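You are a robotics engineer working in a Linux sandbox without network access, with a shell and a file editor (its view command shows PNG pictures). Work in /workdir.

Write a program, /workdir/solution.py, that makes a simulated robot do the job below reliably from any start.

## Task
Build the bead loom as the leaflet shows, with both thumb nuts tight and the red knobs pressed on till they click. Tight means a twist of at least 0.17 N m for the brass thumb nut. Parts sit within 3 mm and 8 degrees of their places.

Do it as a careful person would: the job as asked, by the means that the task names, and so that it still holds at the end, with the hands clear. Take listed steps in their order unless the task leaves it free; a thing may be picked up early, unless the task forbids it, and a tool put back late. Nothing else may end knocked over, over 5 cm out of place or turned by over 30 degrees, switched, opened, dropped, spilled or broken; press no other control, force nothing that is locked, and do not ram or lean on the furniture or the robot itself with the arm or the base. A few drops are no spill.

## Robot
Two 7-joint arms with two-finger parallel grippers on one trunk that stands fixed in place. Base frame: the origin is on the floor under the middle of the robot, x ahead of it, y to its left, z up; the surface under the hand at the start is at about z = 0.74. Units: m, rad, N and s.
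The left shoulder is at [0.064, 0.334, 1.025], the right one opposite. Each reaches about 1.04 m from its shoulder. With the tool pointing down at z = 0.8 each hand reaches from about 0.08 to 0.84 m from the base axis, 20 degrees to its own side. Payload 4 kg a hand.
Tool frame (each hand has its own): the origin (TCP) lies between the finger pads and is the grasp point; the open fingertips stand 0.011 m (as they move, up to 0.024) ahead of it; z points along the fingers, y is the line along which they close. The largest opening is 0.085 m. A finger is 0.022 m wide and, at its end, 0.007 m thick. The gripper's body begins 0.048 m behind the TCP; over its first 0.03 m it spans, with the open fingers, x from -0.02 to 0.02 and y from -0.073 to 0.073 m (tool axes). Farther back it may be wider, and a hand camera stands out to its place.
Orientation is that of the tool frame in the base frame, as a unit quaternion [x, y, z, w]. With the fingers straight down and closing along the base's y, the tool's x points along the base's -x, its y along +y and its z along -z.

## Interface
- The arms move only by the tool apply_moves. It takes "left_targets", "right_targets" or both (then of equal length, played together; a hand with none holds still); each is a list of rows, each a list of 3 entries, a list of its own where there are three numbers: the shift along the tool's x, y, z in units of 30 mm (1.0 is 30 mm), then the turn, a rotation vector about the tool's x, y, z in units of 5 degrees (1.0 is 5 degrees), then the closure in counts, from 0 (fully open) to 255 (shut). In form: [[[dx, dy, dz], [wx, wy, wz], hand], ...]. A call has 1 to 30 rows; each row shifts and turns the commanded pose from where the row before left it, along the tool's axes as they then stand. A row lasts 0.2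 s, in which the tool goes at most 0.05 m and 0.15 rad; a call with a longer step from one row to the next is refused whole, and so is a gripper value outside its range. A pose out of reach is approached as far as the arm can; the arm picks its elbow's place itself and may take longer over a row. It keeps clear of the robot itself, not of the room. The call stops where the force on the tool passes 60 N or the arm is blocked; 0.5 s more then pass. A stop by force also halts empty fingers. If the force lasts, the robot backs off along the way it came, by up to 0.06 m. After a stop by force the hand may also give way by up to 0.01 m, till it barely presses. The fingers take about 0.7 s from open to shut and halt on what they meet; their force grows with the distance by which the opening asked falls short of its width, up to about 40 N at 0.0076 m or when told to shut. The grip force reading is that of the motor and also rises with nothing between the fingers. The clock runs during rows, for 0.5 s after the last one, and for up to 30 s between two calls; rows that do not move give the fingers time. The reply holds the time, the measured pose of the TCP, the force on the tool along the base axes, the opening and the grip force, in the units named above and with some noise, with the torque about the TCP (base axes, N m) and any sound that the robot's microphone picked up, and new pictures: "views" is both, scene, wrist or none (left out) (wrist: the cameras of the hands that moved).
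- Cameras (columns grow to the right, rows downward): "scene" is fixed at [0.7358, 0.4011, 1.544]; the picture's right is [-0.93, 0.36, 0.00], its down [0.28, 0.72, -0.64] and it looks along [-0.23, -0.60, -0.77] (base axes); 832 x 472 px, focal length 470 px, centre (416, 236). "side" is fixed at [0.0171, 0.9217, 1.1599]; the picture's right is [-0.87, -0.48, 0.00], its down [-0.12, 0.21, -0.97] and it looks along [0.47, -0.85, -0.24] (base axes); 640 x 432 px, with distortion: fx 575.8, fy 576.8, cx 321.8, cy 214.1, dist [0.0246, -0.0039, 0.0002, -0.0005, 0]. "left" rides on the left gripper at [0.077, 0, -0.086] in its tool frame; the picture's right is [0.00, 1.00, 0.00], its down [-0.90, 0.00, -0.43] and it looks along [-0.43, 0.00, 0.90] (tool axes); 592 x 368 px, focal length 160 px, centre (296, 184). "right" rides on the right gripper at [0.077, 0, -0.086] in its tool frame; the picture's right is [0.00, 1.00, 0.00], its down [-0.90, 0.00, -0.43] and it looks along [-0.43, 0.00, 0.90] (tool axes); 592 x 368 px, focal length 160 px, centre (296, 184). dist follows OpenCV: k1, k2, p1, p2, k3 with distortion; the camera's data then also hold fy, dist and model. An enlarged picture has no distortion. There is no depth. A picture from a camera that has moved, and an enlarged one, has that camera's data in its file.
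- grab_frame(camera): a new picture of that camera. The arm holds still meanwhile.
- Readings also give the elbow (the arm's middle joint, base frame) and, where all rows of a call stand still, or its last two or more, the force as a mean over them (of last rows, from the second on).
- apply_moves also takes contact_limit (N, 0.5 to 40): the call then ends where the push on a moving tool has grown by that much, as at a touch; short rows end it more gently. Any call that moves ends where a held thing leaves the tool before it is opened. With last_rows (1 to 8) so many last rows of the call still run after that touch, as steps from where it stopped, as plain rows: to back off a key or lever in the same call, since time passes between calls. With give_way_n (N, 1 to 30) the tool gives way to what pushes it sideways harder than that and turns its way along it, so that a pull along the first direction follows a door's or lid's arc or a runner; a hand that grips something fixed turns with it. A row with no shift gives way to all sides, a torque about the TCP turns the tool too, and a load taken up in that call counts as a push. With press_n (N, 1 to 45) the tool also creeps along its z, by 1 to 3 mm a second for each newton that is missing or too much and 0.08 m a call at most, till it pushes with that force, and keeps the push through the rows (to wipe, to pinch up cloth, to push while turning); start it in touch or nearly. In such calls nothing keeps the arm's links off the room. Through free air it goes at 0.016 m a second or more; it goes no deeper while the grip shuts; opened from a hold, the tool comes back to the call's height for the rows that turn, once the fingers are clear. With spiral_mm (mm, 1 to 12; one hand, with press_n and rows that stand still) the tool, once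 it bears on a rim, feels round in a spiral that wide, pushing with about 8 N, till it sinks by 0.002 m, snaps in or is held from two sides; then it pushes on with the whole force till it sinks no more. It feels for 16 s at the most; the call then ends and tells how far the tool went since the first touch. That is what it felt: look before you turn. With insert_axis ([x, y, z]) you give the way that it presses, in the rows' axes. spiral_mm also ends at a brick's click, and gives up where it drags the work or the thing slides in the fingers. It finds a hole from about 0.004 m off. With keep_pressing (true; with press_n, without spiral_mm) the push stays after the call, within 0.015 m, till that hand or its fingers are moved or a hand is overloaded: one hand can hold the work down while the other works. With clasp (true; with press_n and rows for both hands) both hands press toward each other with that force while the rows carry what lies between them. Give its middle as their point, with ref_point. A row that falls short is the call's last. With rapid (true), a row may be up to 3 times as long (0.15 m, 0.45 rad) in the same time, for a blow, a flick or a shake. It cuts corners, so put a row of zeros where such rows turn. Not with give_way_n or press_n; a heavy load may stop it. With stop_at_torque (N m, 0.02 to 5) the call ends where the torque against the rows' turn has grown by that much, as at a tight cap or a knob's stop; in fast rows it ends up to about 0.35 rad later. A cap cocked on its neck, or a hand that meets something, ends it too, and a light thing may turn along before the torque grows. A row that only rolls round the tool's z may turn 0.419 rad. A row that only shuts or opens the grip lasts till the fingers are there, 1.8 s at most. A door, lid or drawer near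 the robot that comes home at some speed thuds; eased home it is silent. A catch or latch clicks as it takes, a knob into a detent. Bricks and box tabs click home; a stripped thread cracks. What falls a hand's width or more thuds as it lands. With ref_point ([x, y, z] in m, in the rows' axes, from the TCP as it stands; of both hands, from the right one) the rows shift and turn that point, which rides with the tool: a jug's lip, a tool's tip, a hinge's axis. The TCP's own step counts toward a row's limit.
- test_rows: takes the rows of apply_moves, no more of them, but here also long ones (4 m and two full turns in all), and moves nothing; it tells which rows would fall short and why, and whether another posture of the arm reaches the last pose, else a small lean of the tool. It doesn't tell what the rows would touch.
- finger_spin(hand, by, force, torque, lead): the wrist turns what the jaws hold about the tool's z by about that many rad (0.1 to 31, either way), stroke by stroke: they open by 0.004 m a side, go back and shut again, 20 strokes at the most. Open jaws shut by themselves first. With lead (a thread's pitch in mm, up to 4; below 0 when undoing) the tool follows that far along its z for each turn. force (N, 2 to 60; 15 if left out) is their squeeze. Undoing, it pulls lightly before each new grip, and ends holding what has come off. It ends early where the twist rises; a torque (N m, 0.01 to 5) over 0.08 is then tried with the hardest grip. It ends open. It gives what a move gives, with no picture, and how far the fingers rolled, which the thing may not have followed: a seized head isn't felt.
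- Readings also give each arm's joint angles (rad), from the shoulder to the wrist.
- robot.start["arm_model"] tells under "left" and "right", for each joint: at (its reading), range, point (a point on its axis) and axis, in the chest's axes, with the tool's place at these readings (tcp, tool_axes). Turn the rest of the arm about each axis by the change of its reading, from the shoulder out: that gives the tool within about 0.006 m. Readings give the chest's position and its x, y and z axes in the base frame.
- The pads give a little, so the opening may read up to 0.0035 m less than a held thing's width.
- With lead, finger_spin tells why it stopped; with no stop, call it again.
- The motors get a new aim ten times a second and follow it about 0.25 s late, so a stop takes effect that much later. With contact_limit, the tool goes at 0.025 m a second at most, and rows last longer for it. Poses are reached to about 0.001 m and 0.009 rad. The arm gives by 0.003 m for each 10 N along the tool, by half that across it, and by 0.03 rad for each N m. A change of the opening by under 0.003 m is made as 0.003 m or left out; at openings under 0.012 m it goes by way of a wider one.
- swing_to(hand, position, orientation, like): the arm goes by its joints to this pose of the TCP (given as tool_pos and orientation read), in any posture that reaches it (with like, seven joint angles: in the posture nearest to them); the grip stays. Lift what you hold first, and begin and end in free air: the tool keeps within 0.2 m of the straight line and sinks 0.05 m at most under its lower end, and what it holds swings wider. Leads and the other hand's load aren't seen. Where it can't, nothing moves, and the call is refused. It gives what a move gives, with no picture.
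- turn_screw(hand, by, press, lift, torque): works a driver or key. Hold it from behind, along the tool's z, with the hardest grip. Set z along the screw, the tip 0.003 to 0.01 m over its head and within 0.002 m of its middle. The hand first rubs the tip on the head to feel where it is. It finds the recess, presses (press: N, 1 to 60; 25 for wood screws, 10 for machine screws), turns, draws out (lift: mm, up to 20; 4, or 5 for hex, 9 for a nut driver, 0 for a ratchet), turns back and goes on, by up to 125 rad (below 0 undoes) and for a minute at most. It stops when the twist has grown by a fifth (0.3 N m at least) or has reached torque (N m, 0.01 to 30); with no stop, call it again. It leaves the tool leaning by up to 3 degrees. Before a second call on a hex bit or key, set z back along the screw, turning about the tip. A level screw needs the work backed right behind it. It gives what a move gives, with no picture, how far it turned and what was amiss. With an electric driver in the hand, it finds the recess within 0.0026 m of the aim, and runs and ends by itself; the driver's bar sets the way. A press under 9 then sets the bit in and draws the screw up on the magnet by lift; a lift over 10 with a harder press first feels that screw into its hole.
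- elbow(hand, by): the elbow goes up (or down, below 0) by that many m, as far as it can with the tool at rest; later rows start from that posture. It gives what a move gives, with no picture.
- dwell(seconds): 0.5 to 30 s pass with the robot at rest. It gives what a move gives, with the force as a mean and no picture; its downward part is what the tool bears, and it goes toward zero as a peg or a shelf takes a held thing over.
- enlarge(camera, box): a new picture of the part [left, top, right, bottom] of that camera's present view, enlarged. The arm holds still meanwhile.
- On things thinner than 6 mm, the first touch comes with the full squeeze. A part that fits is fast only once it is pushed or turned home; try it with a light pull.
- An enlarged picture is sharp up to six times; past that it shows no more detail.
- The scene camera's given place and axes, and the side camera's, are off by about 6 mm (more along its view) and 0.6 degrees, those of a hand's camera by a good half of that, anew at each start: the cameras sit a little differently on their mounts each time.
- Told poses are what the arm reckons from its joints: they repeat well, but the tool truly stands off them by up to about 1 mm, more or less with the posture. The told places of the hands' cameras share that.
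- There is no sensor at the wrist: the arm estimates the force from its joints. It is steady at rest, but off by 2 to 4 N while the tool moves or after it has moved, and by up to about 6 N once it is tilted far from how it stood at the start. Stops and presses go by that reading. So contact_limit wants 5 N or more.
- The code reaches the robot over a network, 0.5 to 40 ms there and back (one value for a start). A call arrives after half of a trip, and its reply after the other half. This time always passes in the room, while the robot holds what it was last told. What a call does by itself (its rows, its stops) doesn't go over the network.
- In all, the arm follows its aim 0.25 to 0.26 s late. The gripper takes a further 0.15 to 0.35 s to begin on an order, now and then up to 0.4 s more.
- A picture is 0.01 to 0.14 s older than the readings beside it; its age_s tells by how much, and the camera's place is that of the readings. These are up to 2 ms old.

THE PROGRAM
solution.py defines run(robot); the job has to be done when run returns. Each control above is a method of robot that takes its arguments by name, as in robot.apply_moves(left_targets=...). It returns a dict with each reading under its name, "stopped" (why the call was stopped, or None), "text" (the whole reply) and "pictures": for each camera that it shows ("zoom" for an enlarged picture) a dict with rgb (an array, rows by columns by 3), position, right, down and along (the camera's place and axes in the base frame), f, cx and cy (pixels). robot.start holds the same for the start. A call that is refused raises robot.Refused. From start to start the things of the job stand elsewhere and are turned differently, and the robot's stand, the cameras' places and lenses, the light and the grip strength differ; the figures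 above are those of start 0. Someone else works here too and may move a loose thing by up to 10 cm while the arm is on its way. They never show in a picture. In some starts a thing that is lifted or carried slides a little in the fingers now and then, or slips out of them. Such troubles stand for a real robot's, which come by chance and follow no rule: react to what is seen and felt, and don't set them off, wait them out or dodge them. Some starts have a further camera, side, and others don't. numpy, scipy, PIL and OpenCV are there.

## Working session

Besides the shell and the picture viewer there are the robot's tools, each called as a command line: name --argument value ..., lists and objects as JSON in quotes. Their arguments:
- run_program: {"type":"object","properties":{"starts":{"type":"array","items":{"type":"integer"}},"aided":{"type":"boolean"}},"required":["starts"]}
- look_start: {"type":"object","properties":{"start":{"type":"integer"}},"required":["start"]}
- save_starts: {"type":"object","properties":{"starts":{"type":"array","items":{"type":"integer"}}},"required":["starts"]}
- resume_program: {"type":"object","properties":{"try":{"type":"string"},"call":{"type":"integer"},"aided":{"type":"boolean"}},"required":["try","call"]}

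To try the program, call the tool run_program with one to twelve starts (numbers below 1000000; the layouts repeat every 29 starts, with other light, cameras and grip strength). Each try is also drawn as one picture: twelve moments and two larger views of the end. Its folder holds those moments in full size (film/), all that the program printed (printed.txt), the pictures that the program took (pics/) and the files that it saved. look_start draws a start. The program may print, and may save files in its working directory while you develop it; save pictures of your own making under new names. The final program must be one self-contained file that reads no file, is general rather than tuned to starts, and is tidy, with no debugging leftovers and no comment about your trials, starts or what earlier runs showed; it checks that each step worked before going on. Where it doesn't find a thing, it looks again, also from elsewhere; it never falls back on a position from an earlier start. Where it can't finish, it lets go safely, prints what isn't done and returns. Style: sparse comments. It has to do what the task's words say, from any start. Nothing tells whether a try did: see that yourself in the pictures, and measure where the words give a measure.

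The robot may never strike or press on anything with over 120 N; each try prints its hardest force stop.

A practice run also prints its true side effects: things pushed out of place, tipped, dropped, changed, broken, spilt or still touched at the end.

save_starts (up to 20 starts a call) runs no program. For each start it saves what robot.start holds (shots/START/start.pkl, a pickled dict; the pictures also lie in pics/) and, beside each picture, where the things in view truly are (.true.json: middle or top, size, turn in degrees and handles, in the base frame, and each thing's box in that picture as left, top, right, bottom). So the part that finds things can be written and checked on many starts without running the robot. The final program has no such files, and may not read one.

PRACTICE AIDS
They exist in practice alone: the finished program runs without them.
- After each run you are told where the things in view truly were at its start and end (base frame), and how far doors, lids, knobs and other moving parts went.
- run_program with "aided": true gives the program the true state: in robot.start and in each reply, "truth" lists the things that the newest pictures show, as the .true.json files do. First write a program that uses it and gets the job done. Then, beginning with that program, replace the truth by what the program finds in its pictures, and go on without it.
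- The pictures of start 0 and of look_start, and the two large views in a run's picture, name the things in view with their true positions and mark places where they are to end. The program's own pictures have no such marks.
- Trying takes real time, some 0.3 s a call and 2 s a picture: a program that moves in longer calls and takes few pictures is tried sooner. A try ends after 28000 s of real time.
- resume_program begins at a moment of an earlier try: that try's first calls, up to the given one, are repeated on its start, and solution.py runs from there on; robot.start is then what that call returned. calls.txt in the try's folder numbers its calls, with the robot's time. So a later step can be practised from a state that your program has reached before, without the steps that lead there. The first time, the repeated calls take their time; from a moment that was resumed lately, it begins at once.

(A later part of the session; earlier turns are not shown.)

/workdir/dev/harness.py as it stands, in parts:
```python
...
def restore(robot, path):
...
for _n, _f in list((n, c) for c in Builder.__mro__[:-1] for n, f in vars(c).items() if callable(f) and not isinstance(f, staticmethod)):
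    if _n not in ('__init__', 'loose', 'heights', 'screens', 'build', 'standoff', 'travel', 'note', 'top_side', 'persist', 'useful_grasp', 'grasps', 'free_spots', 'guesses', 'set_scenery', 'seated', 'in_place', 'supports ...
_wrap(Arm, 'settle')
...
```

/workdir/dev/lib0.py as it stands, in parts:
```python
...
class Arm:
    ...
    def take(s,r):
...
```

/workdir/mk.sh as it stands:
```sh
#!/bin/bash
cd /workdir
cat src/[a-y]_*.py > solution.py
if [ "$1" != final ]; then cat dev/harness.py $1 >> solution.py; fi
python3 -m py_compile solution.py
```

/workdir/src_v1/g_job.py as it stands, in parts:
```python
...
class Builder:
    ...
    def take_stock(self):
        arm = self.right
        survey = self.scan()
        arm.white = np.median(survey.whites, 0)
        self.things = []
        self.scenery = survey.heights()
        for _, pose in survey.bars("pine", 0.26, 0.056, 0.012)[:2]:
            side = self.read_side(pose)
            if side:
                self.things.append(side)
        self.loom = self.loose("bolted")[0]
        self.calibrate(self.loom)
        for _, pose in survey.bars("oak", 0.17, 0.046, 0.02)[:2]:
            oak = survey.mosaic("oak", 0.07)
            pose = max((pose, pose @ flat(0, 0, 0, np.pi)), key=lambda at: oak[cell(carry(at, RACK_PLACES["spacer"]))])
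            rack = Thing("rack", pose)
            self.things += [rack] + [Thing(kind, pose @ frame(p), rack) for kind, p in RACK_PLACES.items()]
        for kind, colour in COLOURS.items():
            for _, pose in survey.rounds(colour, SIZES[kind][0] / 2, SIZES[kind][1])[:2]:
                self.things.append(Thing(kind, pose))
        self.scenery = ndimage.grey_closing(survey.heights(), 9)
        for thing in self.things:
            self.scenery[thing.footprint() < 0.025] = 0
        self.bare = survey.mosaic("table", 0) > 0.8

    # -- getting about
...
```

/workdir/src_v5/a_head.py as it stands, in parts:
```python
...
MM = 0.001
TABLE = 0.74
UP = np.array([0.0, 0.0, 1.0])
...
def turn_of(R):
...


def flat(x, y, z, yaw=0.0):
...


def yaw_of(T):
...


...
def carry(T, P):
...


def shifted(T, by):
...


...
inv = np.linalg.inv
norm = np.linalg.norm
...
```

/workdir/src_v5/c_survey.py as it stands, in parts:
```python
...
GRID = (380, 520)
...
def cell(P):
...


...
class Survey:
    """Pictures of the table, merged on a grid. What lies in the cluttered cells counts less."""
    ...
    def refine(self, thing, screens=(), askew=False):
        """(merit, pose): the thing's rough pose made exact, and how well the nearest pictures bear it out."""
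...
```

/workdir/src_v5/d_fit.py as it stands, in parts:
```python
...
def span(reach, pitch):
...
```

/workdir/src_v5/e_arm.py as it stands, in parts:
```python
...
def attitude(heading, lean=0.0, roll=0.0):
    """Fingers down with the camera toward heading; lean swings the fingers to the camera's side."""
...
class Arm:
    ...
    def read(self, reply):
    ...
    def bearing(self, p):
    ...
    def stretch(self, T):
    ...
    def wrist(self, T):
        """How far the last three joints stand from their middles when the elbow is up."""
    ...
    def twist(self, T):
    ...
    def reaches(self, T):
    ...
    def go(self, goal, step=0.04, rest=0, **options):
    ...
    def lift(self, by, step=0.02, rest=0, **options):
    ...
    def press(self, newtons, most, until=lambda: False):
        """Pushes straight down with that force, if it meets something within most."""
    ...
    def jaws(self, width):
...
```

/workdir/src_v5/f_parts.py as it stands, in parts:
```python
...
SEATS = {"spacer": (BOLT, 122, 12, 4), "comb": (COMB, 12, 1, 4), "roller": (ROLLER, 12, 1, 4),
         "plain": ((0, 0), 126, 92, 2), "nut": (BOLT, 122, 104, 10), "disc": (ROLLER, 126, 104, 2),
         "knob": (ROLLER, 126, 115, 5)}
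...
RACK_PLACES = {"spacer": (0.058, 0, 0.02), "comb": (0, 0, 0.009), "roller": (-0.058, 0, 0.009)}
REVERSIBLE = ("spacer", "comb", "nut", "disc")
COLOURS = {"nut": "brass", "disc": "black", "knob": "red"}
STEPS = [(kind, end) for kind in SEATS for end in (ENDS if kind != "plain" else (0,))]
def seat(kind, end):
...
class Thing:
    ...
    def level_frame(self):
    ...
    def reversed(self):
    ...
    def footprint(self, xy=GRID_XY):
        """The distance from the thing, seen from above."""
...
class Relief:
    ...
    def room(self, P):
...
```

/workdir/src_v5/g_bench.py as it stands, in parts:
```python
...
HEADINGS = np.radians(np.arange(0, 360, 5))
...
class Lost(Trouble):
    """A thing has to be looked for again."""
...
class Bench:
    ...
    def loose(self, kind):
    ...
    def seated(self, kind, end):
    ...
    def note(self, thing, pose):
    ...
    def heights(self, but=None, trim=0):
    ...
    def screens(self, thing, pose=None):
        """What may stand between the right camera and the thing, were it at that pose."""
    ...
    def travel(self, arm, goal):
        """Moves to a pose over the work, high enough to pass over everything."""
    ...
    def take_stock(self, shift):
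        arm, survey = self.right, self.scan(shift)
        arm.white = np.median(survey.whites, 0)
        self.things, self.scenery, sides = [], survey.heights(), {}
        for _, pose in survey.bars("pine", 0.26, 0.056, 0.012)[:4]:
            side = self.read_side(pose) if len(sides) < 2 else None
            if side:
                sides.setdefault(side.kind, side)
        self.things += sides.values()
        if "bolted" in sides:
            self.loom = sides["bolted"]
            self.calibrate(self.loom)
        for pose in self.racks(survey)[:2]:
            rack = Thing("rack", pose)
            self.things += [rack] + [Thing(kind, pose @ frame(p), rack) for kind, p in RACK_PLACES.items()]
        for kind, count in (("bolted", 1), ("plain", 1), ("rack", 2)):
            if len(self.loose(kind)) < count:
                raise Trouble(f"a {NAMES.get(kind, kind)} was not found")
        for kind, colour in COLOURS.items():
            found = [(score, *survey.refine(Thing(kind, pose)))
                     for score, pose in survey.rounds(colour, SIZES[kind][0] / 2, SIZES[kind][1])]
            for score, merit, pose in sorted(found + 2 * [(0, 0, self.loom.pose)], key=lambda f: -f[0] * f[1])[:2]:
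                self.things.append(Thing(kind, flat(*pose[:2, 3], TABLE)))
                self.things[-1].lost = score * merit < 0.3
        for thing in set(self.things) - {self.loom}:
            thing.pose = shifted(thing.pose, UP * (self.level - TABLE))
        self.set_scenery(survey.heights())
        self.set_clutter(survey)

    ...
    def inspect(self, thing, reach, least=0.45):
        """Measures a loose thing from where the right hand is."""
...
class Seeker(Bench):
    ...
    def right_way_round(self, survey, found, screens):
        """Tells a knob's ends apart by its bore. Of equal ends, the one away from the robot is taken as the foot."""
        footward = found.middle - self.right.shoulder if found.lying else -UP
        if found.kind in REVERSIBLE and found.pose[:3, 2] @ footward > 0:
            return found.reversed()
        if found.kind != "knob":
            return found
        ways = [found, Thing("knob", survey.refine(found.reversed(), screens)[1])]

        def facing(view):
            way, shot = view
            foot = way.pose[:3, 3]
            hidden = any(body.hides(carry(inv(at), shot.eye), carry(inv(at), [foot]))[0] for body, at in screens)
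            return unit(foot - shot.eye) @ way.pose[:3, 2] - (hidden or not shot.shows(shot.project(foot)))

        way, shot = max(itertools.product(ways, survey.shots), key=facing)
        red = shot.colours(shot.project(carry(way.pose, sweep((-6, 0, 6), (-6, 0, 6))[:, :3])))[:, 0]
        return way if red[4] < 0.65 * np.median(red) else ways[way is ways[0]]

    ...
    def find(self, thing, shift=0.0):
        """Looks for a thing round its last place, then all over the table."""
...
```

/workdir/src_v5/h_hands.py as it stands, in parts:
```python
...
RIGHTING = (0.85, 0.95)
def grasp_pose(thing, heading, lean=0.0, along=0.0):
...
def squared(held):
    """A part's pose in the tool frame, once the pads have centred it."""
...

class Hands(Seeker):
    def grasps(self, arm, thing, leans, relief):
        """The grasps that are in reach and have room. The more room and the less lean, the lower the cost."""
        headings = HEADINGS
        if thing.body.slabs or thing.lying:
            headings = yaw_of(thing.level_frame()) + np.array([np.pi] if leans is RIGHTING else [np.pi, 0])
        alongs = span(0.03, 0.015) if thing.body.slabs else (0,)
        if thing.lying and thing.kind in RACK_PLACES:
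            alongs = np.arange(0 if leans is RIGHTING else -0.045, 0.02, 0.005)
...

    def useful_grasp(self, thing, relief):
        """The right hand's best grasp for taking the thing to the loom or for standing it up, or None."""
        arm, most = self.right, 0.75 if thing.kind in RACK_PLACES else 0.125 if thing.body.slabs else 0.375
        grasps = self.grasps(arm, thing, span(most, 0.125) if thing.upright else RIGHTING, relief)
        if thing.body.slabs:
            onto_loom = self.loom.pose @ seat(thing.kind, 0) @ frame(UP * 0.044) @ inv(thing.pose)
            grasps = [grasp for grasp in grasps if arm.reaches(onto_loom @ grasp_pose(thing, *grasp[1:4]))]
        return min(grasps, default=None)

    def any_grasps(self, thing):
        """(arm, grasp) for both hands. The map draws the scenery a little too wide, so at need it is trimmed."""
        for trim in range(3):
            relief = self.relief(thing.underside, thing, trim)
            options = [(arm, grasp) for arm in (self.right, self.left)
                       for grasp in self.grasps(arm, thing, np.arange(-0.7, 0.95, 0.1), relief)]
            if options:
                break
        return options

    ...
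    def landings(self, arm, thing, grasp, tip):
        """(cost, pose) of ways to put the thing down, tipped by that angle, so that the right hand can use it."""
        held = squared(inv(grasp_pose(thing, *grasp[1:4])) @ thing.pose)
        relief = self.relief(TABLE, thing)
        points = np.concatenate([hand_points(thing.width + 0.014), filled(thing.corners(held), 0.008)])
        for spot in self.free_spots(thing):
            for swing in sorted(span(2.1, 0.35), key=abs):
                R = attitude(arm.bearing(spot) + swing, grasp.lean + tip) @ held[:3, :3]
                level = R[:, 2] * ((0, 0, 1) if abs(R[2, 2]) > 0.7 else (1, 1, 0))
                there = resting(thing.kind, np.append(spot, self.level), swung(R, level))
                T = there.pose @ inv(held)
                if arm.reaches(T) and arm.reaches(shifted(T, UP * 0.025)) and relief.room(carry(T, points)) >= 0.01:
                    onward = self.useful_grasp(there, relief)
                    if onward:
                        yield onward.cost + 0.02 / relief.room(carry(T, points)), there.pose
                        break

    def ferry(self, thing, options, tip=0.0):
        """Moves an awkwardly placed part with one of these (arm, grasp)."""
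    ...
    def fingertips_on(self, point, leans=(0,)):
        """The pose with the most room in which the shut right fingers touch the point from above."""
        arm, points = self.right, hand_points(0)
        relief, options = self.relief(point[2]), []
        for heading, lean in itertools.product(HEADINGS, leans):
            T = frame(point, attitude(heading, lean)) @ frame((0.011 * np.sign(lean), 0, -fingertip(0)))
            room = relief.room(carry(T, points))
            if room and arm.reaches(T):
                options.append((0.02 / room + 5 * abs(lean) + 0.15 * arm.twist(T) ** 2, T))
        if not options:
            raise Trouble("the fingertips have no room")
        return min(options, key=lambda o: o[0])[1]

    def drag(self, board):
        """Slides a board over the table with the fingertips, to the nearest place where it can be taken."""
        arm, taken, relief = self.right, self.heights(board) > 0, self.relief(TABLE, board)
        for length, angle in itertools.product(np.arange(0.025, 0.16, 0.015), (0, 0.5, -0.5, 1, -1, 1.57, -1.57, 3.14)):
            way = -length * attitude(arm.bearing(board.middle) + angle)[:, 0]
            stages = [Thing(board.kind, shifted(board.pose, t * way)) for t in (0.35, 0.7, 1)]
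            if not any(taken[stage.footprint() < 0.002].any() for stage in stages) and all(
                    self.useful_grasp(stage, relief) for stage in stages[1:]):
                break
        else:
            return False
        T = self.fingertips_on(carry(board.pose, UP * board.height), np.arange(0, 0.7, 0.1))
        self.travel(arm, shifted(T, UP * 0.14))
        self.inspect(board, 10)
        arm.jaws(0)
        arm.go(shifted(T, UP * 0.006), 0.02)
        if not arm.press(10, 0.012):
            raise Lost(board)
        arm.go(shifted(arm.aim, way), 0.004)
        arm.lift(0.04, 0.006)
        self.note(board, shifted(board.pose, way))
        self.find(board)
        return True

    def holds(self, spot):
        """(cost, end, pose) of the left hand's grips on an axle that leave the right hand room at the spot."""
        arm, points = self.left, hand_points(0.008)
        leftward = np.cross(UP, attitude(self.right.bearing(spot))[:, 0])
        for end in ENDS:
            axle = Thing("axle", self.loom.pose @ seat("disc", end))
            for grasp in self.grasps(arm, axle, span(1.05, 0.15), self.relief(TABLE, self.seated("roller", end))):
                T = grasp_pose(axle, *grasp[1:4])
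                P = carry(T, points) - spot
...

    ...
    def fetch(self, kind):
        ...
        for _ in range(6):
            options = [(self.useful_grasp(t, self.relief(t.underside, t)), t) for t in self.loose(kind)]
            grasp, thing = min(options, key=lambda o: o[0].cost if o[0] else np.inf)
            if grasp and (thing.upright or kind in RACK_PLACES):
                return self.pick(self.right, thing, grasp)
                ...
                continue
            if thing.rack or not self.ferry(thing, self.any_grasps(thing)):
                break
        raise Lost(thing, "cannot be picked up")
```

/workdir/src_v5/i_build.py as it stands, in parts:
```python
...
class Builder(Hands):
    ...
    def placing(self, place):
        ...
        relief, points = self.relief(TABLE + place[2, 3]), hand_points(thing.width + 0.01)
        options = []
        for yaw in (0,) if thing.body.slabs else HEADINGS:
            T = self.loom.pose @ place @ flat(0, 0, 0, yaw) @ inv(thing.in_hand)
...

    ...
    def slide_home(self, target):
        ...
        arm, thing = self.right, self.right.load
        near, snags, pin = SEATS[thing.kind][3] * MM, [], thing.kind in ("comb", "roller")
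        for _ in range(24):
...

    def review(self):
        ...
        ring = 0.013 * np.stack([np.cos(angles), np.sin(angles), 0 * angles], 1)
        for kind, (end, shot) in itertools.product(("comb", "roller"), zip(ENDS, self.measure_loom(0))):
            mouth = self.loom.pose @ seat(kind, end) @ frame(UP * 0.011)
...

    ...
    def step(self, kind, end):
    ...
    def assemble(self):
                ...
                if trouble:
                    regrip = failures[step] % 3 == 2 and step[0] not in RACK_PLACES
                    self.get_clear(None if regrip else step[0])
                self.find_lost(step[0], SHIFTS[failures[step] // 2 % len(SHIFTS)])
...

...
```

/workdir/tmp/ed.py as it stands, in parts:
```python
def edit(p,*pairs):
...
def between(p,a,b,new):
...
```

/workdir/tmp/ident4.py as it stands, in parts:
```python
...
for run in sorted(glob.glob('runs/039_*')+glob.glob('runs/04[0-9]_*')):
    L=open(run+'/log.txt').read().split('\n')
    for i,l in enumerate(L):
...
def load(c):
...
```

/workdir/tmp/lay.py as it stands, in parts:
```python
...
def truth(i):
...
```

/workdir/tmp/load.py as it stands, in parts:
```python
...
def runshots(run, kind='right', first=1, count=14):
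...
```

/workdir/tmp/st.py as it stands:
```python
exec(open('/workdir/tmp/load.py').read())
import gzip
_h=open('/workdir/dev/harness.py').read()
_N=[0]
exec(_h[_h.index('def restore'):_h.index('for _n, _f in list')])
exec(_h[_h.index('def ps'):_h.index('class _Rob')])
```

View /workdir/tmp/o.jpg

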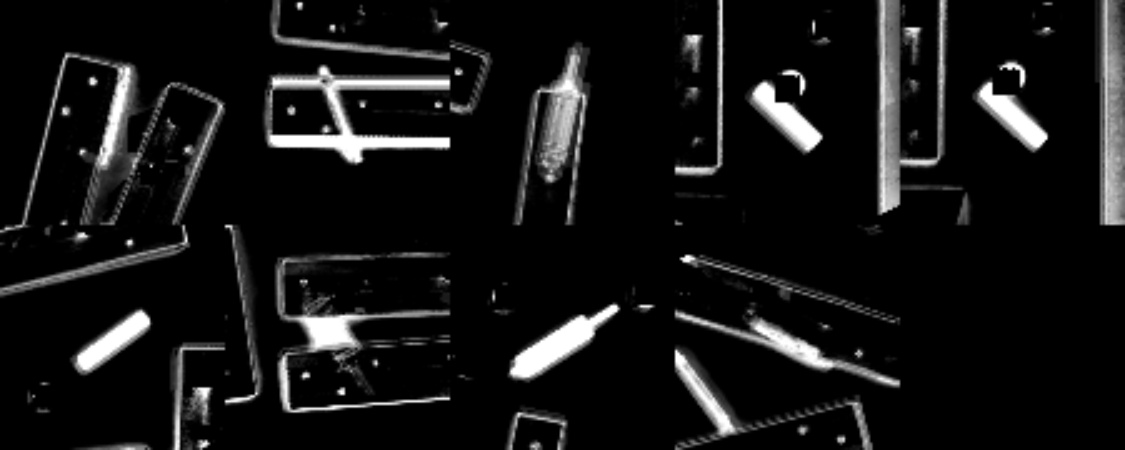

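```bash
cd /workdir && grep -E "^\[55\] +plain" runs/039_start1/log.txt; grep -h "mount" runs/039_start1/log.txt; grep -E "!!! (Lost|Trouble)" runs/0{23,29,30,36}_*/log.txt | sed -E 's/runs\///; s/\/log.txt//; s/ +/ /g' | awk '{k=$1; sub(/:.*/,"",k); $1=""; c[k $0]++} END {for (x in c) print x, c[x]}' | sort | cut -c1-110; cat tmp/stock.py | head -30
```

```text
[55]      plain [ 659.2 -177.6  740.7] yaw -90.7 ax [0. 0.]
[55]    mount [ -1.23  -3.05 -10.23] [ 5.5   5.72 -1.21]
023_start1 !!! Lost the plain side is not where it was 1
023_start10 !!! Trouble the comb does not go home 1
023_start10 !!! Trouble there is no free place for the thumb nut 7
023_start28 !!! Lost the spacer is not where it was 6
023_start28 !!! Trouble the spacer is not where it was 1
023_start3 !!! Lost the bolted side is not where it was 2
023_start3 !!! Trouble the bolted side was not found 1
023_start3 !!! Trouble the plain side does not go home 1
023_start7 !!! Trouble the thumb nut was not found 1
023_start8 !!! Lost the ratchet disc is not where it was 1
023_start9 !!! Trouble the plain side's place is out of reach 7
030_start17 !!! Lost the plain side is not where it was 1
030_start18 !!! Lost the knob is not where it was 1
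030_start19 !!! Trouble the arm fell short of a pose 8
030_start21 !!! Lost the bolted side is not where it was 1
030_start21 !!! Trouble the comb was not found 2
030_start27 !!! Lost the thumb nut is not where it was 1
030_start4 !!! Lost the knob is not where it was 1
030_start9 !!! Lost the ratchet disc is not where it was 1
036_start12 !!! Lost the ratchet disc is not where it was 1
036_start13 !!! Lost the plain side is not where it was 5
036_start14 !!! Lost the knob is not where it was 1
036_start16 !!! Trouble a comb has left its hole 1
036_start16 !!! Trouble the comb cannot be picked up 9
036_start6 !!! Lost the plain side is not where it was 9
exec(open('tmp/st.py').read())
from lay import truth
for r in sys.argv[1:]:
    b=restore(None,f'runs/{r}/state_*_prepare.pkl'); a,S=runshots(r); a.mount=b.right.mount; a.white=b.right.white
    sv=Survey(S,np.zeros(GRID,bool)); T=truth(int(r.split('start')[1])%29); H=ndimage.grey_closing(sv.heights(),9); o=[]
    for kind,colour in COLOURS.items():
        found=[(score,*sv.refine(Thing(kind,pose))) for score,pose in sv.rounds(colour,SIZES[kind][0]/2,SIZES[kind][1])]
        o.append(kind)
        for s,m,p in sorted(found,key=lambda f:-f[0]*f[1])[:4]:
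            ok=min(norm(p[:2,3]-t['centre'][:2]) for t in T if kind in t['name'])<.012
            if ok or s*m>.05: o.append('%s%.2f,%.2f,h%d'%('*' if ok else '',s,m,H[cell(p[:2,3])]*1000))
    print(r[4:],*o,flush=True)
```

```bash
cd /workdir && cat > tmp/q.py <<'E'
exec(open('tmp/st.py').read())
from lay import truth
for r in ['039_start1','039_start0','039_start6','039_start26','036_start12','036_start14','036_start3','030_start17']:
    b=restore(None,f'runs/{r}/state_*_prepare.pkl'); a,S=runshots(r); a.mount=b.right.mount; a.white=b.right.white
    sv=Survey(S,np.zeros(GRID,bool)); T=truth(int(r.split('start')[1])%29)
    p=b.loose('plain')[0]; c=min((np.array(t['centre']) for t in T),key=lambda c:norm(c-p.middle))
    m,q=sv.refine(p); 
    print(r,((p.middle-c)*1000).round(1),round(m,2),((Thing('plain',q).middle-c)*1000).round(1),[((t.middle-min((np.array(u['centre']) for u in T if 'parts' in u['name']),key=lambda c:norm(c-t.middle)))[:2]*1000).round(1) for t in b.loose('rack')],
      [((sv.refine(t,b.screens(t))[1][:3,3]-min((np.array(u['centre']) for u in T if 'parts' in u['name']),key=lambda c:norm(c-t.middle)))[:2]*1000).round(1) for t in b.loose('rack')])
E
python3 tmp/q.py
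```

```text
039_start1 [-8.8  1.4  0.7] 0.99 [ 0.3  0.6 -0.1] [array([-1. ,  0.5]), array([  54. , -419.5])] [array([0.1, 1.4]), array([  53. , -418.4])]
039_start0 [-3.2  1.   0. ] 0.99 [-0.7 -0.4 -0.7] [array([  25. , -389.5]), array([0. , 0.5])] [array([  23.6, -389.3]), array([-1.1,  0.2])]Traceback (most recent call last):
  File "/workdir/tmp/q.py", line 8, in <module>
    print(r,((p.middle-c)*1000).round(1),round(m,2),((Thing('plain',q).middle-c)*1000).round(1),[((t.middle-min((np.array(u['centre']) for u in T if 'parts' in u['name']),key=lambda c:norm(c-t.middle)))[:2]*1000).round(1) for t in b.loose('rack')],
                                                                                                            ~~~^^^^^^^^^^^^^^^^^^^^^^^^^^^^^^^^^^^^^^^^^^^^^^^^^^^^^^^^^^^^^^^^^^^^^^^^^^^^^^^^^^^^^^^^^^
ValueError: min() iterable argument is empty
```

```bash
cd /workdir && cat > tmp/e1.py <<'E'
exec(open('/workdir/tmp/ed.py').read())
edit('src/g_bench.py',
("""        for kind, colour in COLOURS.items():
            found =""","""        sides["plain"].pose = survey.refine(sides["plain"])[1]
        for kind, colour in COLOURS.items():
            found ="""),
("""                self.things.append(Thing(kind, flat(*pose[:2, 3], TABLE)))
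                self.things[-1].lost = score * merit < 0.3
        for thing in set(self.things) - {self.loom}:
            thing.pose = shifted(thing.pose, UP * (self.level - TABLE))
""","""                self.things.append(Thing(kind, pose))
                self.things[-1].lost = score * merit < 0.3
        for thing in set(self.things) - {self.loom}:
            foot = RACK_PLACES[thing.kind][2] if thing.rack else 0
            thing.pose = flat(*thing.pose[:2, 3], self.level + foot, yaw_of(thing.pose))
"""),
('''        """Tells a knob's ends apart by its bore. Of equal ends, the one away from the robot is taken as the foot."""
        footward = found.middle - self.right.shoulder if found.lying else -UP
        if found.kind in REVERSIBLE and found.pose[:3, 2] @ footward > 0:
''','''        """Tells a knob's ends apart by its bore. Of equal ends, the lower one is taken as the foot."""
        if found.kind in REVERSIBLE and found.pose[2, 2] < 0:
'''))
between('src/h_hands.py','    def useful_grasp','    def any_grasps','''    def ways_on(self, kind, place, held):
        """(yaw, hand pose) of the ways in which the right hand can put a part, so held, on that place of the loom."""
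        arm, above = self.right, SEATS[kind][1] * MM + 0.01 - place[2, 3]
        for yaw in (0,) if kind == "plain" else HEADINGS:
            T = self.loom.pose @ place @ flat(0, 0, 0, yaw) @ inv(held)
            if arm.reaches(T) and arm.reaches(shifted(T, UP * above)):
                yield yaw, T

    def useful_grasp(self, thing, relief):
        """The right hand's best grasp for taking the thing to the loom or for standing it up, or None."""
        kind, post = thing.kind, thing.kind in RACK_PLACES
        leans = span(0.75 if post else 0.125 if thing.body.slabs else 0.375, 0.125) if thing.upright else RIGHTING
        places = [seat(*step) for step in STEPS if step[0] == kind and not self.seated(*step)]
        for grasp in sorted(self.grasps(self.right, thing, leans, relief)):
            if not (thing.upright or post) or any(self.ways_on(kind, places[0], held_by(grasp, thing))):
                return grasp
        return None

    def handiest(self, kind):
        """(useful grasp or None, thing) for the loose part of this kind that is easiest to take."""
        options = []
        for thing in self.loose(kind):
            relief = self.relief(thing.underside, thing)
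            for way in (thing, thing.reversed()) if thing.lying and kind in REVERSIBLE else (thing,):
                options.append((self.useful_grasp(way, relief), thing, way.pose))
        grasp, thing, pose = min(options, key=lambda o: o[0].cost if o[0] else np.inf)
        thing.pose = pose
        return grasp, thing

''')
edit('src/h_hands.py',
('''class Hands(Seeker):''','''def held_by(grasp, thing):
    return squared(inv(grasp_pose(thing, *grasp[1:4])) @ thing.pose)


class Hands(Seeker):'''),
('''        held = squared(inv(grasp_pose(thing, *grasp[1:4])) @ thing.pose)
        relief = self.relief(TABLE, thing)
''','''        held, relief = held_by(grasp, thing), self.relief(TABLE, thing)
'''),
('''            options = [(self.useful_grasp(t, self.relief(t.underside, t)), t) for t in self.loose(kind)]
            grasp, thing = min(options, key=lambda o: o[0].cost if o[0] else np.inf)
''','''            grasp, thing = self.handiest(kind)
'''),
('''            if thing.rack or not self.ferry(thing, self.any_grasps(thing)):
                break
''','''            if (thing.lying or kind not in PINNED) and self.ferry(thing, self.any_grasps(thing)):
                continue
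            if not (thing.lying and kind in RACK_PLACES and self.drag(thing)):
                break
'''))
between('src/h_hands.py','    def drag(','    def holds','''    def drag_way(self, thing):
        """The shortest free way to where a board or a lying post can be taken, or None. A post goes lengthwise."""
        def handy(stage):
            if thing.lying:
                return not self.clutter[cell(stage.middle)] and any(self.grasps(arm, stage, span(0.6, 0.2), relief))
            return self.useful_grasp(stage, relief)

        arm, relief = self.right, self.relief(thing.underside, thing)
        taken = self.heights(thing) > max(0, thing.underside - TABLE) + 0.003
        headings, margin = arm.bearing(thing.middle) + np.array([0, 0.5, -0.5, 1, -1, 1.57, -1.57, 3.14]), 0.002
        if thing.lying:
            headings, margin = yaw_of(thing.level_frame()) + np.array([0, np.pi]), -0.005
        for length, heading in itertools.product(np.arange(0.025, 0.16, 0.015), headings):
            way = -length * attitude(heading)[:, 0]
            stages = [Thing(thing.kind, shifted(thing.pose, t * way)) for t in (0.35, 0.7, 1)]
            if not any(taken[stage.footprint() < margin].any() for stage in stages) and all(map(handy, stages[1:])):
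                return way
        return None

    def drag(self, thing):
        """Slides a part over the table under the fingertips."""
        arm, way = self.right, self.drag_way(thing)
        if way is None:
            return False
        top = thing.middle + UP * min(thing.width, thing.height) / 2
        T = self.fingertips_on(top, (0,) if thing.lying else np.arange(0, 0.7, 0.1))
        self.travel(arm, shifted(T, UP * 0.14))
        self.inspect(thing, 10)
        arm.jaws(0)
        if not (arm.go(shifted(T, UP * 0.006), 0.02, contact_limit=12) and arm.press(10, 0.012)):
            raise Lost(thing)
        arm.go(shifted(arm.aim, way), 0.004)
        arm.lift(0.04, 0.006)
        self.note(thing, shifted(thing.pose, way))
        self.find(thing)
        return True

''')
edit('src/f_parts.py',('''REVERSIBLE =''','''PINNED = ("comb", "roller")
REVERSIBLE ='''))
between('src/i_build.py','''        options = []
        for yaw in (0,) if thing.body.slabs''','''        if not options:''','''        options = [(0.02 / (relief.room(carry(T, points)) + 1e-4) + 0.1 * arm.twist(T) ** 2
                    + 0.2 * norm(turn_of(T[:3, :3] @ arm.pose[:3, :3].T)), yaw)
                   for yaw, T in self.ways_on(thing.kind, place, thing.in_hand)]
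''')
edit('src/i_build.py',('thing.kind in ("comb", "roller")','thing.kind in PINNED'),('itertools.product(("comb", "roller"), zip','itertools.product(PINNED, zip'),
('''                    regrip = failures[step] % 3 == 2 and step[0] not in RACK_PLACES
''','''                    regrip = failures[step] in ((5,) if step[0] in RACK_PLACES else (2, 5, 8))
'''))
E
python3 tmp/e1.py && cat > tmp/q.py <<'E'
exec(open('tmp/st.py').read())
def chk(b,kind):
    t0=time.time(); g,t=b.handiest(kind); print(kind,t.middle,t.pose[:3,2],g,round(time.time()-t0,1))
    return g,t
b=restore(None,'runs/039_start22/state_0342_take_in.pkl')
for t in b.things: t.lost=False
chk(b,'spacer')
b=restore(None,'runs/039_start6/state_0185_fetch.pkl'); b.right.load.in_hand=None; b.right.load=None
chk(b,'spacer')
b=restore(None,'runs/039_start0/state_0325_take_in.pkl')
g,t=chk(b,'comb'); t0=time.time(); print(b.any_grasps(t), b.drag_way(t),time.time()-t0); print(b.fingertips_on(t.middle+UP*.007))
b=restore(None,'runs/039_start0/state_0055_prepare.pkl')
for k in SEATS: chk(b,k)
E
python3 tmp/q.py
```

```text
spacer [ 0.57  -0.082  0.75 ] [ 0.589 -0.808  0.   ] Grasp(cost=np.float64(7.49484928143035), heading=np.float64(2.20082234142572), lean=0.85, along=np.float64(0.0), play=0.014, room=0.015) 0.5
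spacer [ 0.728 -0.037  0.806] [ 0.556 -0.142  0.819] Grasp(cost=np.float64(5.4614982057970645), heading=np.float64(2.792526803190927), lean=np.float64(-0.25), along=0, play=0.014, room=0.025) 0.8
comb [ 0.345 -0.209  0.746] [-0.971  0.241  0.   ] None 0.4
[] [-0.053  0.013 -0.   ] 3.8120813369750977
[[ 0.5    0.866  0.     0.345]
 [ 0.866 -0.5    0.    -0.209]
 [ 0.     0.    -1.     0.777]
 [ 0.     0.     0.     1.   ]]
spacer [ 0.607 -0.013  0.8  ] [0. 0. 1.] Grasp(cost=np.float64(2.228571569068439), heading=np.float64(0.5235987755982988), lean=np.float64(0.0), along=0, play=0.014, room=0.025) 2.8
comb [ 0.575 -0.413  0.8  ] [0. 0. 1.] Grasp(cost=np.float64(2.2286083471769347), heading=np.float64(6.1086523819801535), lean=np.float64(0.0), along=0, play=0.014, room=0.025) 2.4
roller [ 0.517 -0.408  0.812] [0. 0. 1.] Grasp(cost=np.float64(2.2285747673642438), heading=np.float64(6.1086523819801535), lean=np.float64(0.0), along=0, play=0.014, room=0.025) 2.8
plain [ 0.69  -0.15   0.746] [0. 0. 1.] Grasp(cost=np.float64(7.129792605085941), heading=np.float64(1.6265853678153182), lean=np.float64(0.0), along=np.float64(0.0), play=0.007, room=0.005) 0.6
nut [0.366 0.098 0.746] [0. 0. 1.] Grasp(cost=np.float64(2.228585597249205), heading=np.float64(0.9599310885968813), lean=np.float64(0.0), along=0, play=0.014, room=0.025) 2.4
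disc [ 0.615 -0.209  0.745] [0. 0. 1.] Grasp(cost=np.float64(2.2288082712045143), heading=np.float64(0.17453292519943295), lean=np.float64(0.0), along=0, play=0.014, room=0.025) 2.0
knob [ 0.509 -0.332  0.75 ] [0. 0. 1.] Grasp(cost=np.float64(2.8773164382673864), heading=np.float64(0.8726646259971648), lean=np.float64(0.0), along=0, play=0.014, room=0.015) 2.0
```

```bash
cd /workdir
cat > dev/r.py <<'E'
_CASES = [('039_start0/state_0325_take_in', 7), ('039_start6/state_0114_find', 2), ('039_start22/state_0162_find', 2), ('039_start1/state_0252_find', 4)]
def main(robot):
    c, n = min(_CASES, key=lambda c: norm(restore(robot, f'/workdir/runs/{c[0]}.pkl').right.at - robot.start['right_tool_pos']))
    b = restore(robot, f'/workdir/runs/{c}.pkl'); STEPS[n:] = []
    if 'start22' in c: b.loose('spacer')[0].lost = True
    if 'start1/' in c: b.loose('plain')[0].pose[:2, 3] = (.668, -.179)
    b.assemble()
E
./mk.sh dev/r.py; sed -n '324,328p' runs/039_start0/calls.txt | cut -c1-100; sed -n '113,117p' runs/039_start6/calls.txt | cut -c1-100
```

```text
324 563.1 s apply_moves
325 563.1 s enlarge
326 572.8 s apply_moves
327 575.5 s apply_moves
328 578.3 s apply_moves
113 203.2 s apply_moves
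114 204.2 s apply_moves
115 208.4 s apply_moves
116 208.4 s enlarge
117 210.9 s apply_moves
```

resume_program --try "039_start0" --call 325 --aided true

```text
start 0: the program ran to its end; ended at 1012 s after 202 calls; force stops 0; side effects: loom cheek is still touched; picture: runs/040_start0/film.png
truly, at the start (base frame, m): bolted loom side middle [0.448, -0.181, 0.801], turned -22.0 degrees; plain loom side middle [0.693, -0.151, 0.746], turned -87.0 degrees; oak spacer tube middle [0.607, -0.013, 0.8], turned -80.0 degrees; spring comb middle [0.55, -0.023, 0.8], turned -80.0 degrees; warp roller middle [0.493, -0.033, 0.812], turned -80.0 degrees; black ratchet disc middle [0.685, 0.111, 0.744], turned -73.0 degrees; oak spacer tube middle [0.632, -0.416, 0.8], turned -94.0 degrees; spring comb middle [0.574, -0.412, 0.8], turned -94.0 degrees; warp roller middle [0.516, -0.408, 0.812], turned -94.0 degrees; black ratchet disc middle [0.615, -0.209, 0.744], turned -19.0 degrees; brass thumb nut middle [0.368, 0.098, 0.745], turned 139.0 degrees; red roller knob middle [0.809, 0.093, 0.75], turned 109.0 degrees; brass thumb nut middle [0.615, -0.34, 0.745], turned 101.0 degrees; red roller knob middle [0.509, -0.332, 0.75], turned -153.0 degrees; oak parts rack middle [0.55, -0.023, 0.758], turned -80.0 degrees; gold barrel bead middle [0.554, -0.536, 0.749], turned -110.0 degrees
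truly, at the end (base frame, m): bolted loom side middle [0.442, -0.175, 0.801], turned -22.0 degrees; plain loom side middle [0.388, -0.275, 0.984], turned -94.0 degrees; oak spacer tube middle [0.473, -0.2, 0.792], turned -54.0 degrees; spring comb middle [0.516, -0.19, 0.792], turned -41.0 degrees; warp roller middle [0.542, -0.22, 0.804], turned -159.0 degrees; black ratchet disc middle [0.685, 0.111, 0.744], turned -73.0 degrees; oak spacer tube middle [0.402, -0.172, 0.792], turned -84.0 degrees; spring comb middle [0.379, -0.135, 0.792], turned -76.0 degrees; warp roller middle [0.339, -0.14, 0.804], turned -98.0 degrees; black ratchet disc middle [0.615, -0.209, 0.744], turned -19.0 degrees; brass thumb nut middle [0.368, 0.098, 0.745], turned 139.0 degrees; red roller knob middle [0.809, 0.093, 0.75], turned 109.0 degrees; brass thumb nut middle [0.615, -0.34, 0.745], turned 101.0 degrees; red roller knob middle [0.509, -0.332, 0.75], turned -153.0 degrees; oak parts rack middle [0.574, -0.412, 0.758], turned -94.0 degrees; white pot lid middle [0.397, 0.445, 0.745], turned -90.0 degrees
<run_path>.Trouble: the arm fell short of a pose
real 861 s; ['434:review:a comb has left its hole', '513:line_up:the arm fell short of a pose', '515:park:the arm fell short of a pose', '517:park:the arm fell short of a pose', '519:park:the arm fell short of a pose', '521:park:the arm fell short of a pose', '523:park:the arm fell short of a pose', '525:park:the arm fell short of a pose', '527:park:the arm fell short of a pose']
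```

resume_program --try "039_start6" --call 114 --aided true

```text
start 6: the program ran to its end; ended at 385 s after 103 calls; force stops 0; side effects: none; picture: runs/041_start6/film.png
truly, at the start (base frame, m): bolted loom side middle [0.565, -0.298, 0.801], turned -91.0 degrees; plain loom side middle [0.669, -0.293, 0.746], turned -89.0 degrees; oak spacer tube middle [0.707, -0.031, 0.8], turned -67.0 degrees; spring comb middle [0.653, -0.054, 0.8], turned -67.0 degrees; warp roller middle [0.6, -0.076, 0.812], turned -67.0 degrees; black ratchet disc middle [0.403, -0.174, 0.744], turned 73.0 degrees; oak spacer tube middle [0.666, -0.478, 0.8], turned -89.0 degrees; spring comb middle [0.608, -0.479, 0.8], turned -89.0 degrees; warp roller middle [0.55, -0.48, 0.812], turned -89.0 degrees; black ratchet disc middle [0.736, -0.366, 0.744], turned 174.0 degrees; brass thumb nut middle [0.514, -0.099, 0.745], turned -43.0 degrees; red roller knob middle [0.649, 0.04, 0.75], turned 29.0 degrees; brass thumb nut middle [0.442, -0.249, 0.745], turned 180.0 degrees; red roller knob middle [0.436, -0.578, 0.75], turned 142.0 degrees; gold barrel bead middle [0.554, -0.636, 0.749], turned -110.0 degrees; silver ribbed spacer middle [0.554, -0.68, 0.748], turned -73.0 degrees
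truly, at the end (base frame, m): bolted loom side middle [0.565, -0.303, 0.801], turned -91.0 degrees; plain loom side middle [0.669, -0.293, 0.746], turned -89.0 degrees; oak spacer tube middle [0.553, -0.34, 0.792], turned 23.0 degrees; spring comb middle [0.654, -0.051, 0.8], turned -66.0 degrees; warp roller middle [0.601, -0.075, 0.812], turned -66.0 degrees; black ratchet disc middle [0.403, -0.174, 0.744], turned 73.0 degrees; oak spacer tube middle [0.553, -0.265, 0.792], turned -88.0 degrees; spring comb middle [0.608, -0.479, 0.8], turned -89.0 degrees; warp roller middle [0.55, -0.48, 0.812], turned -89.0 degrees; black ratchet disc middle [0.736, -0.366, 0.744], turned 174.0 degrees; brass thumb nut middle [0.514, -0.099, 0.745], turned -43.0 degrees; red roller knob middle [0.649, 0.04, 0.75], turned 29.0 degrees; brass thumb nut middle [0.442, -0.249, 0.745], turned 180.0 degrees; red roller knob middle [0.436, -0.578, 0.75], turned 142.0 degrees; oak parts rack middle [0.608, -0.479, 0.758], turned -89.0 degrees; gold barrel bead middle [0.554, -0.636, 0.749], turned -110.0 degrees
real 304 s; []
```

resume_program --try "039_start1" --call 252 --aided true

```text
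start 1: the program ran to its end; ended at 632 s after 78 calls; force stops 0; side effects: none; picture: runs/042_start1/film.png
truly, at the start (base frame, m): bolted loom side middle [0.572, -0.172, 0.801], turned -96.0 degrees; plain loom side middle [0.668, -0.179, 0.746], turned -91.0 degrees; oak spacer tube middle [0.622, 0.048, 0.8], turned -74.0 degrees; spring comb middle [0.566, 0.032, 0.8], turned -74.0 degrees; warp roller middle [0.51, 0.016, 0.812], turned -74.0 degrees; black ratchet disc middle [0.395, 0.094, 0.744], turned -131.0 degrees; oak spacer tube middle [0.677, -0.39, 0.8], turned -92.0 degrees; spring comb middle [0.619, -0.388, 0.8], turned -92.0 degrees; warp roller middle [0.561, -0.385, 0.812], turned -92.0 degrees; black ratchet disc middle [0.377, -0.263, 0.744], turned 119.0 degrees; brass thumb nut middle [0.669, 0.15, 0.745], turned -174.0 degrees; red roller knob middle [0.744, 0.098, 0.75], turned 146.0 degrees; brass thumb nut middle [0.762, -0.419, 0.745], turned 132.0 degrees; red roller knob middle [0.455, -0.225, 0.75], turned 46.0 degrees; oak parts rack middle [0.566, 0.032, 0.758], turned -74.0 degrees; gold barrel bead middle [0.554, -0.536, 0.749], turned -110.0 degrees
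truly, at the end (base frame, m): bolted loom side middle [0.573, -0.172, 0.801], turned -96.0 degrees; plain loom side middle [0.668, -0.179, 0.746], turned -91.0 degrees; oak spacer tube middle [0.556, -0.209, 0.792], turned -74.0 degrees; spring comb middle [0.595, -0.099, 0.792], turned -77.0 degrees; warp roller middle [0.51, 0.016, 0.812], turned -74.0 degrees; black ratchet disc middle [0.395, 0.094, 0.744], turned -131.0 degrees; oak spacer tube middle [0.565, -0.132, 0.792], turned -92.0 degrees; spring comb middle [0.579, -0.247, 0.792], turned 84.0 degrees; warp roller middle [0.561, -0.389, 0.812], turned -93.0 degrees; black ratchet disc middle [0.377, -0.263, 0.744], turned 119.0 degrees; brass thumb nut middle [0.669, 0.15, 0.745], turned -174.0 degrees; red roller knob middle [0.744, 0.098, 0.75], turned 146.0 degrees; brass thumb nut middle [0.762, -0.419, 0.745], turned 132.0 degrees; red roller knob middle [0.455, -0.225, 0.75], turned 46.0 degrees; oak parts rack middle [0.618, -0.394, 0.758], turned -94.0 degrees; loom leaflet middle [0.847, -0.156, 0.873], turned -83.0 degrees
real 504 s; []
```

```bash
cd /workdir && awk -F'[][]' '$2>=494 && $2<=519' runs/040_start0/log.txt | grep -v "fit " | cut -c1-420 | head -40; ls runs/040_start0 | grep state_05
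```

```text
[495]   -> comb[ 517. -190.  792.]
[495] step plain 0
[495]  put_on plain 0
[495]   review
[495]    hover_across [ 443.4 -176.   740. ] yaw -21.7 ax [0. 0.] 0.2 0.077
[497]    measure_loom 0
[499]   fetch plain
[499]    handiest plain
[499]     ways_on plain [ 0.  0. 92.] yaw 0.0 ax [0. 0.] [ 0.  0. 21.] yaw 180.0 ax [-0. -0.]
[499]      -> <generator object Hands.ways_o
[499]     -> ((5.456,6.042,0,0,0.014,0.005),plain[ 417. -262.  746.])
[499]    pick right plain[ 417. -262.  746.] (5.456,6.042,0,0,0.014,0.005)
[501]     inspect plain[ 417. -262.  746.] 10
[504]     inspect plain[ 417. -262.  746.] 3 0.35
[506]     settle [ 417.2 -261.9  761. ] yaw -13.9 ax [0. 0.] .. 0.0006
[509]      miss [[-0.58, -0.01, 0.1]] rot [0. 2. 3.] F [0.1 1.1 2. ]
[511]     in_hand [-0.6  0.  21. ] yaw 179.9 ax [ 4. -0.] w 0.0559
[511]   placing [ 0.  0. 92.] yaw 0.0 ax [0. 0.]
[511]    ways_on plain [ 0.  0. 92.] yaw 0.0 ax [0. 0.] [-0.6  0.  21. ] yaw 179.9 ax [ 4. -0.]
[511]     -> <generator object Hands.ways_o
[511]    -> [ 0.  0. 92.] yaw 0.0 ax [0. 0.]
[511]   line_up [ 0.  0. 92.] yaw 0.0 ax [0. 0.]
[513]      > apply_moves {} ['right hand out of reach, approached as far as the arm can: row 12 (row 12: joint 6, 7 at its end (1 is at the shoulder); short by 0.001 m and 0.087 rad)'] t 1001.2 [0.3974, -0.2815, 0.9152] F [0.9, -0.4, 0.3] T [-0.02, 0.08, 0.05] w 0.0559
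[513]    !!! Trouble the arm fell short of a pose
[513] take_in the arm fell short of a pose
[513] get_clear None
[514]  park right
[515]     > apply_moves {} ['right hand out of reach, approached as far as the arm can: row 1 (row 1: joint 6, 7 at its end (1 is at the shoulder); short by 0.02 m and 0.0 rad)'] t 1002.8 [0.3952, -0.2806, 0.9354] F [0.9, 1.0, -0.6] T [-0.16, 0.12, -0.07] w 0.0559
[515]   !!! Trouble the arm fell short of a pose
[515] take_in the arm fell short of a pose
[515] get_clear plain
[516]  park right
[517]     > apply_moves {} ['right hand out of reach, approached as far as the arm can: row 1 (row 1: joint 6, 7 at its end (1 is at the shoulder); short by 0.021 m and 0.0 rad)'] t 1004.2 [0.3945, -0.2797, 0.9473] F [1.4, 0.2, -0.6] T [-0.07, 0.26, -0.07] w 0.0559
[517]   !!! Trouble the arm fell short of a pose
[517] take_in the arm fell short of a pose
[517] get_clear plain
[518]  park right
[519]     > apply_moves {} ['right hand out of reach, approached as far as the arm can: row 1 (row 1: joint 6, 7 at its end (1 is at the shoulder); short by 0.02 m and 0.0 rad)'] t 1005.8 [0.3933, -0.2794, 0.958] F [0.5, -0.5, -0.1] T [0.03, 0.06, -0.01] w 0.0559
[519]   !!! Trouble the arm fell short of a pose
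[519] take_in the arm fell short of a pose
state_0511_fetch.pkl
state_0513_take_in.pkl
state_0515_take_in.pkl
state_0517_take_in.pkl
state_0519_take_in.pkl
state_0521_take_in.pkl
state_0523_take_in.pkl
state_0525_take_in.pkl
state_0527_take_in.pkl
```

```bash
cd /workdir && sed -i "s/'holds', 'grip_nut'/'holds', 'ways_on', 'handiest', 'grip_nut'/" dev/harness.py && cat > tmp/q.py <<'E'
exec(open('tmp/st.py').read())
for f in sorted(glob.glob('runs/040_start0/state_*.pkl'))[:-4]:
    b=restore(None,f); a=b.right; print(f[16:],np.array(a.joints),a.at,a.pose[:3,2].round(2),a.wrist(a.pose).round(2),round(a.stretch(a.pose),2))
st=pickle.load(open('shots/0/start.pkl','rb')); print(st['arm_model']['right']['range'])
E
python3 tmp/q.py; grep -n "elbow" runs/040_start0/calls.txt | head
```

```text
state_0335_find.pkl [ 0.403  0.386 -0.145  2.389  0.147  0.377  0.368] [ 0.292 -0.196  0.813] [-0. -0. -1.] [0.   0.37 0.52] 0.29
state_0366_find.pkl [ 0.771  0.92  -0.229  1.173  0.208  1.073 -1.583] [0.444 0.136 0.822] [-0. -0. -1.] [0.   1.06 1.45] 0.61
state_0392_fetch.pkl [ 1.229  1.143 -0.051  1.134  0.897  1.306 -2.283] [0.448 0.134 0.791] [ 0.63 -0.41 -0.66] [0.85 1.29 2.27] 0.62
state_0413_put_on.pkl [ 0.368  1.005 -0.613  1.236  0.459  1.789 -0.188] [ 0.393 -0.121  0.875] [-0.44 -0.5  -0.75] [0.13 1.69 0.14] 0.6
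state_0413_step.pkl [ 0.368  1.005 -0.613  1.236  0.459  1.789 -0.188] [ 0.393 -0.121  0.875] [-0.44 -0.5  -0.75] [0.13 1.69 0.14] 0.6
state_0417_find.pkl [-0.501  0.428 -0.983  1.906  0.412  1.028  0.527] [ 0.414 -0.248  0.941] [-0.  0. -1.] [0.   0.96 0.96] 0.43
state_0434_take_in.pkl [-1.04   0.178 -0.979  1.803  0.157  1.243  0.19 ] [ 0.386 -0.393  1.03 ] [ 0.  0. -1.] [0.   1.23 0.36] 0.46
state_0450_find.pkl [ 0.693  0.873 -0.344  1.314  0.424  1.023 -1.768] [0.453 0.093 0.822] [ 0.08 -0.05 -1.  ] [0.12 0.97 1.56] 0.58
state_0476_fetch.pkl [ 1.127  1.11  -0.199  1.25   1.014  1.344 -2.41 ] [0.448 0.096 0.791] [ 0.61 -0.44 -0.66] [0.86 1.25 2.34] 0.6
state_0495_put_on.pkl [ 0.408  0.997 -0.508  1.192  0.815  1.719  0.44 ] [ 0.518 -0.17   0.875] [-0.08 -0.66 -0.75] [0.5  1.55 0.65] 0.61
state_0495_step.pkl [ 0.408  0.997 -0.508  1.192  0.815  1.719  0.44 ] [ 0.518 -0.17   0.875] [-0.08 -0.66 -0.75] [0.5  1.55 0.65] 0.61
state_0511_fetch.pkl [-0.031  0.597 -0.297  2.115  0.37   0.476 -0.792] [ 0.418 -0.262  0.786] [ 0. -0. -1.] [0.   0.45 0.43] 0.37
state_0513_take_in.pkl [-0.538  1.464 -2.168  2.011  1.176  2.051  3.058] [ 0.397 -0.281  0.915] [-0.01  0.   -1.  ] [0.   0.86 1.76] 0.4
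state_0515_take_in.pkl [-0.538  1.419 -2.19   1.986  1.136  2.054  3.056] [ 0.395 -0.281  0.935] [-0. -0. -1.] [0.   0.92 1.77] 0.41
state_0517_take_in.pkl [-0.534  1.393 -2.203  1.965  1.114  2.059  3.058] [ 0.395 -0.28   0.947] [-0. -0. -1.] [0.   0.96 1.77] 0.41
state_0519_take_in.pkl [-0.543  1.356 -2.203  1.953  1.093  2.047  3.058] [ 0.393 -0.279  0.958] [ 0. -0. -1.] [0.01 0.99 1.79] 0.41
[[-3.05433, 3.05433], [-2.19911, 2.19911], [-3.05433, 3.05433], [0.03491, 2.53073], [-3.05433, 3.05433], [-2.04204, 2.04204], [-3.05433, 3.05433]]
318:318 553.4 s elbow
321:321 558.3 s elbow
428:428 810.5 s elbow
```

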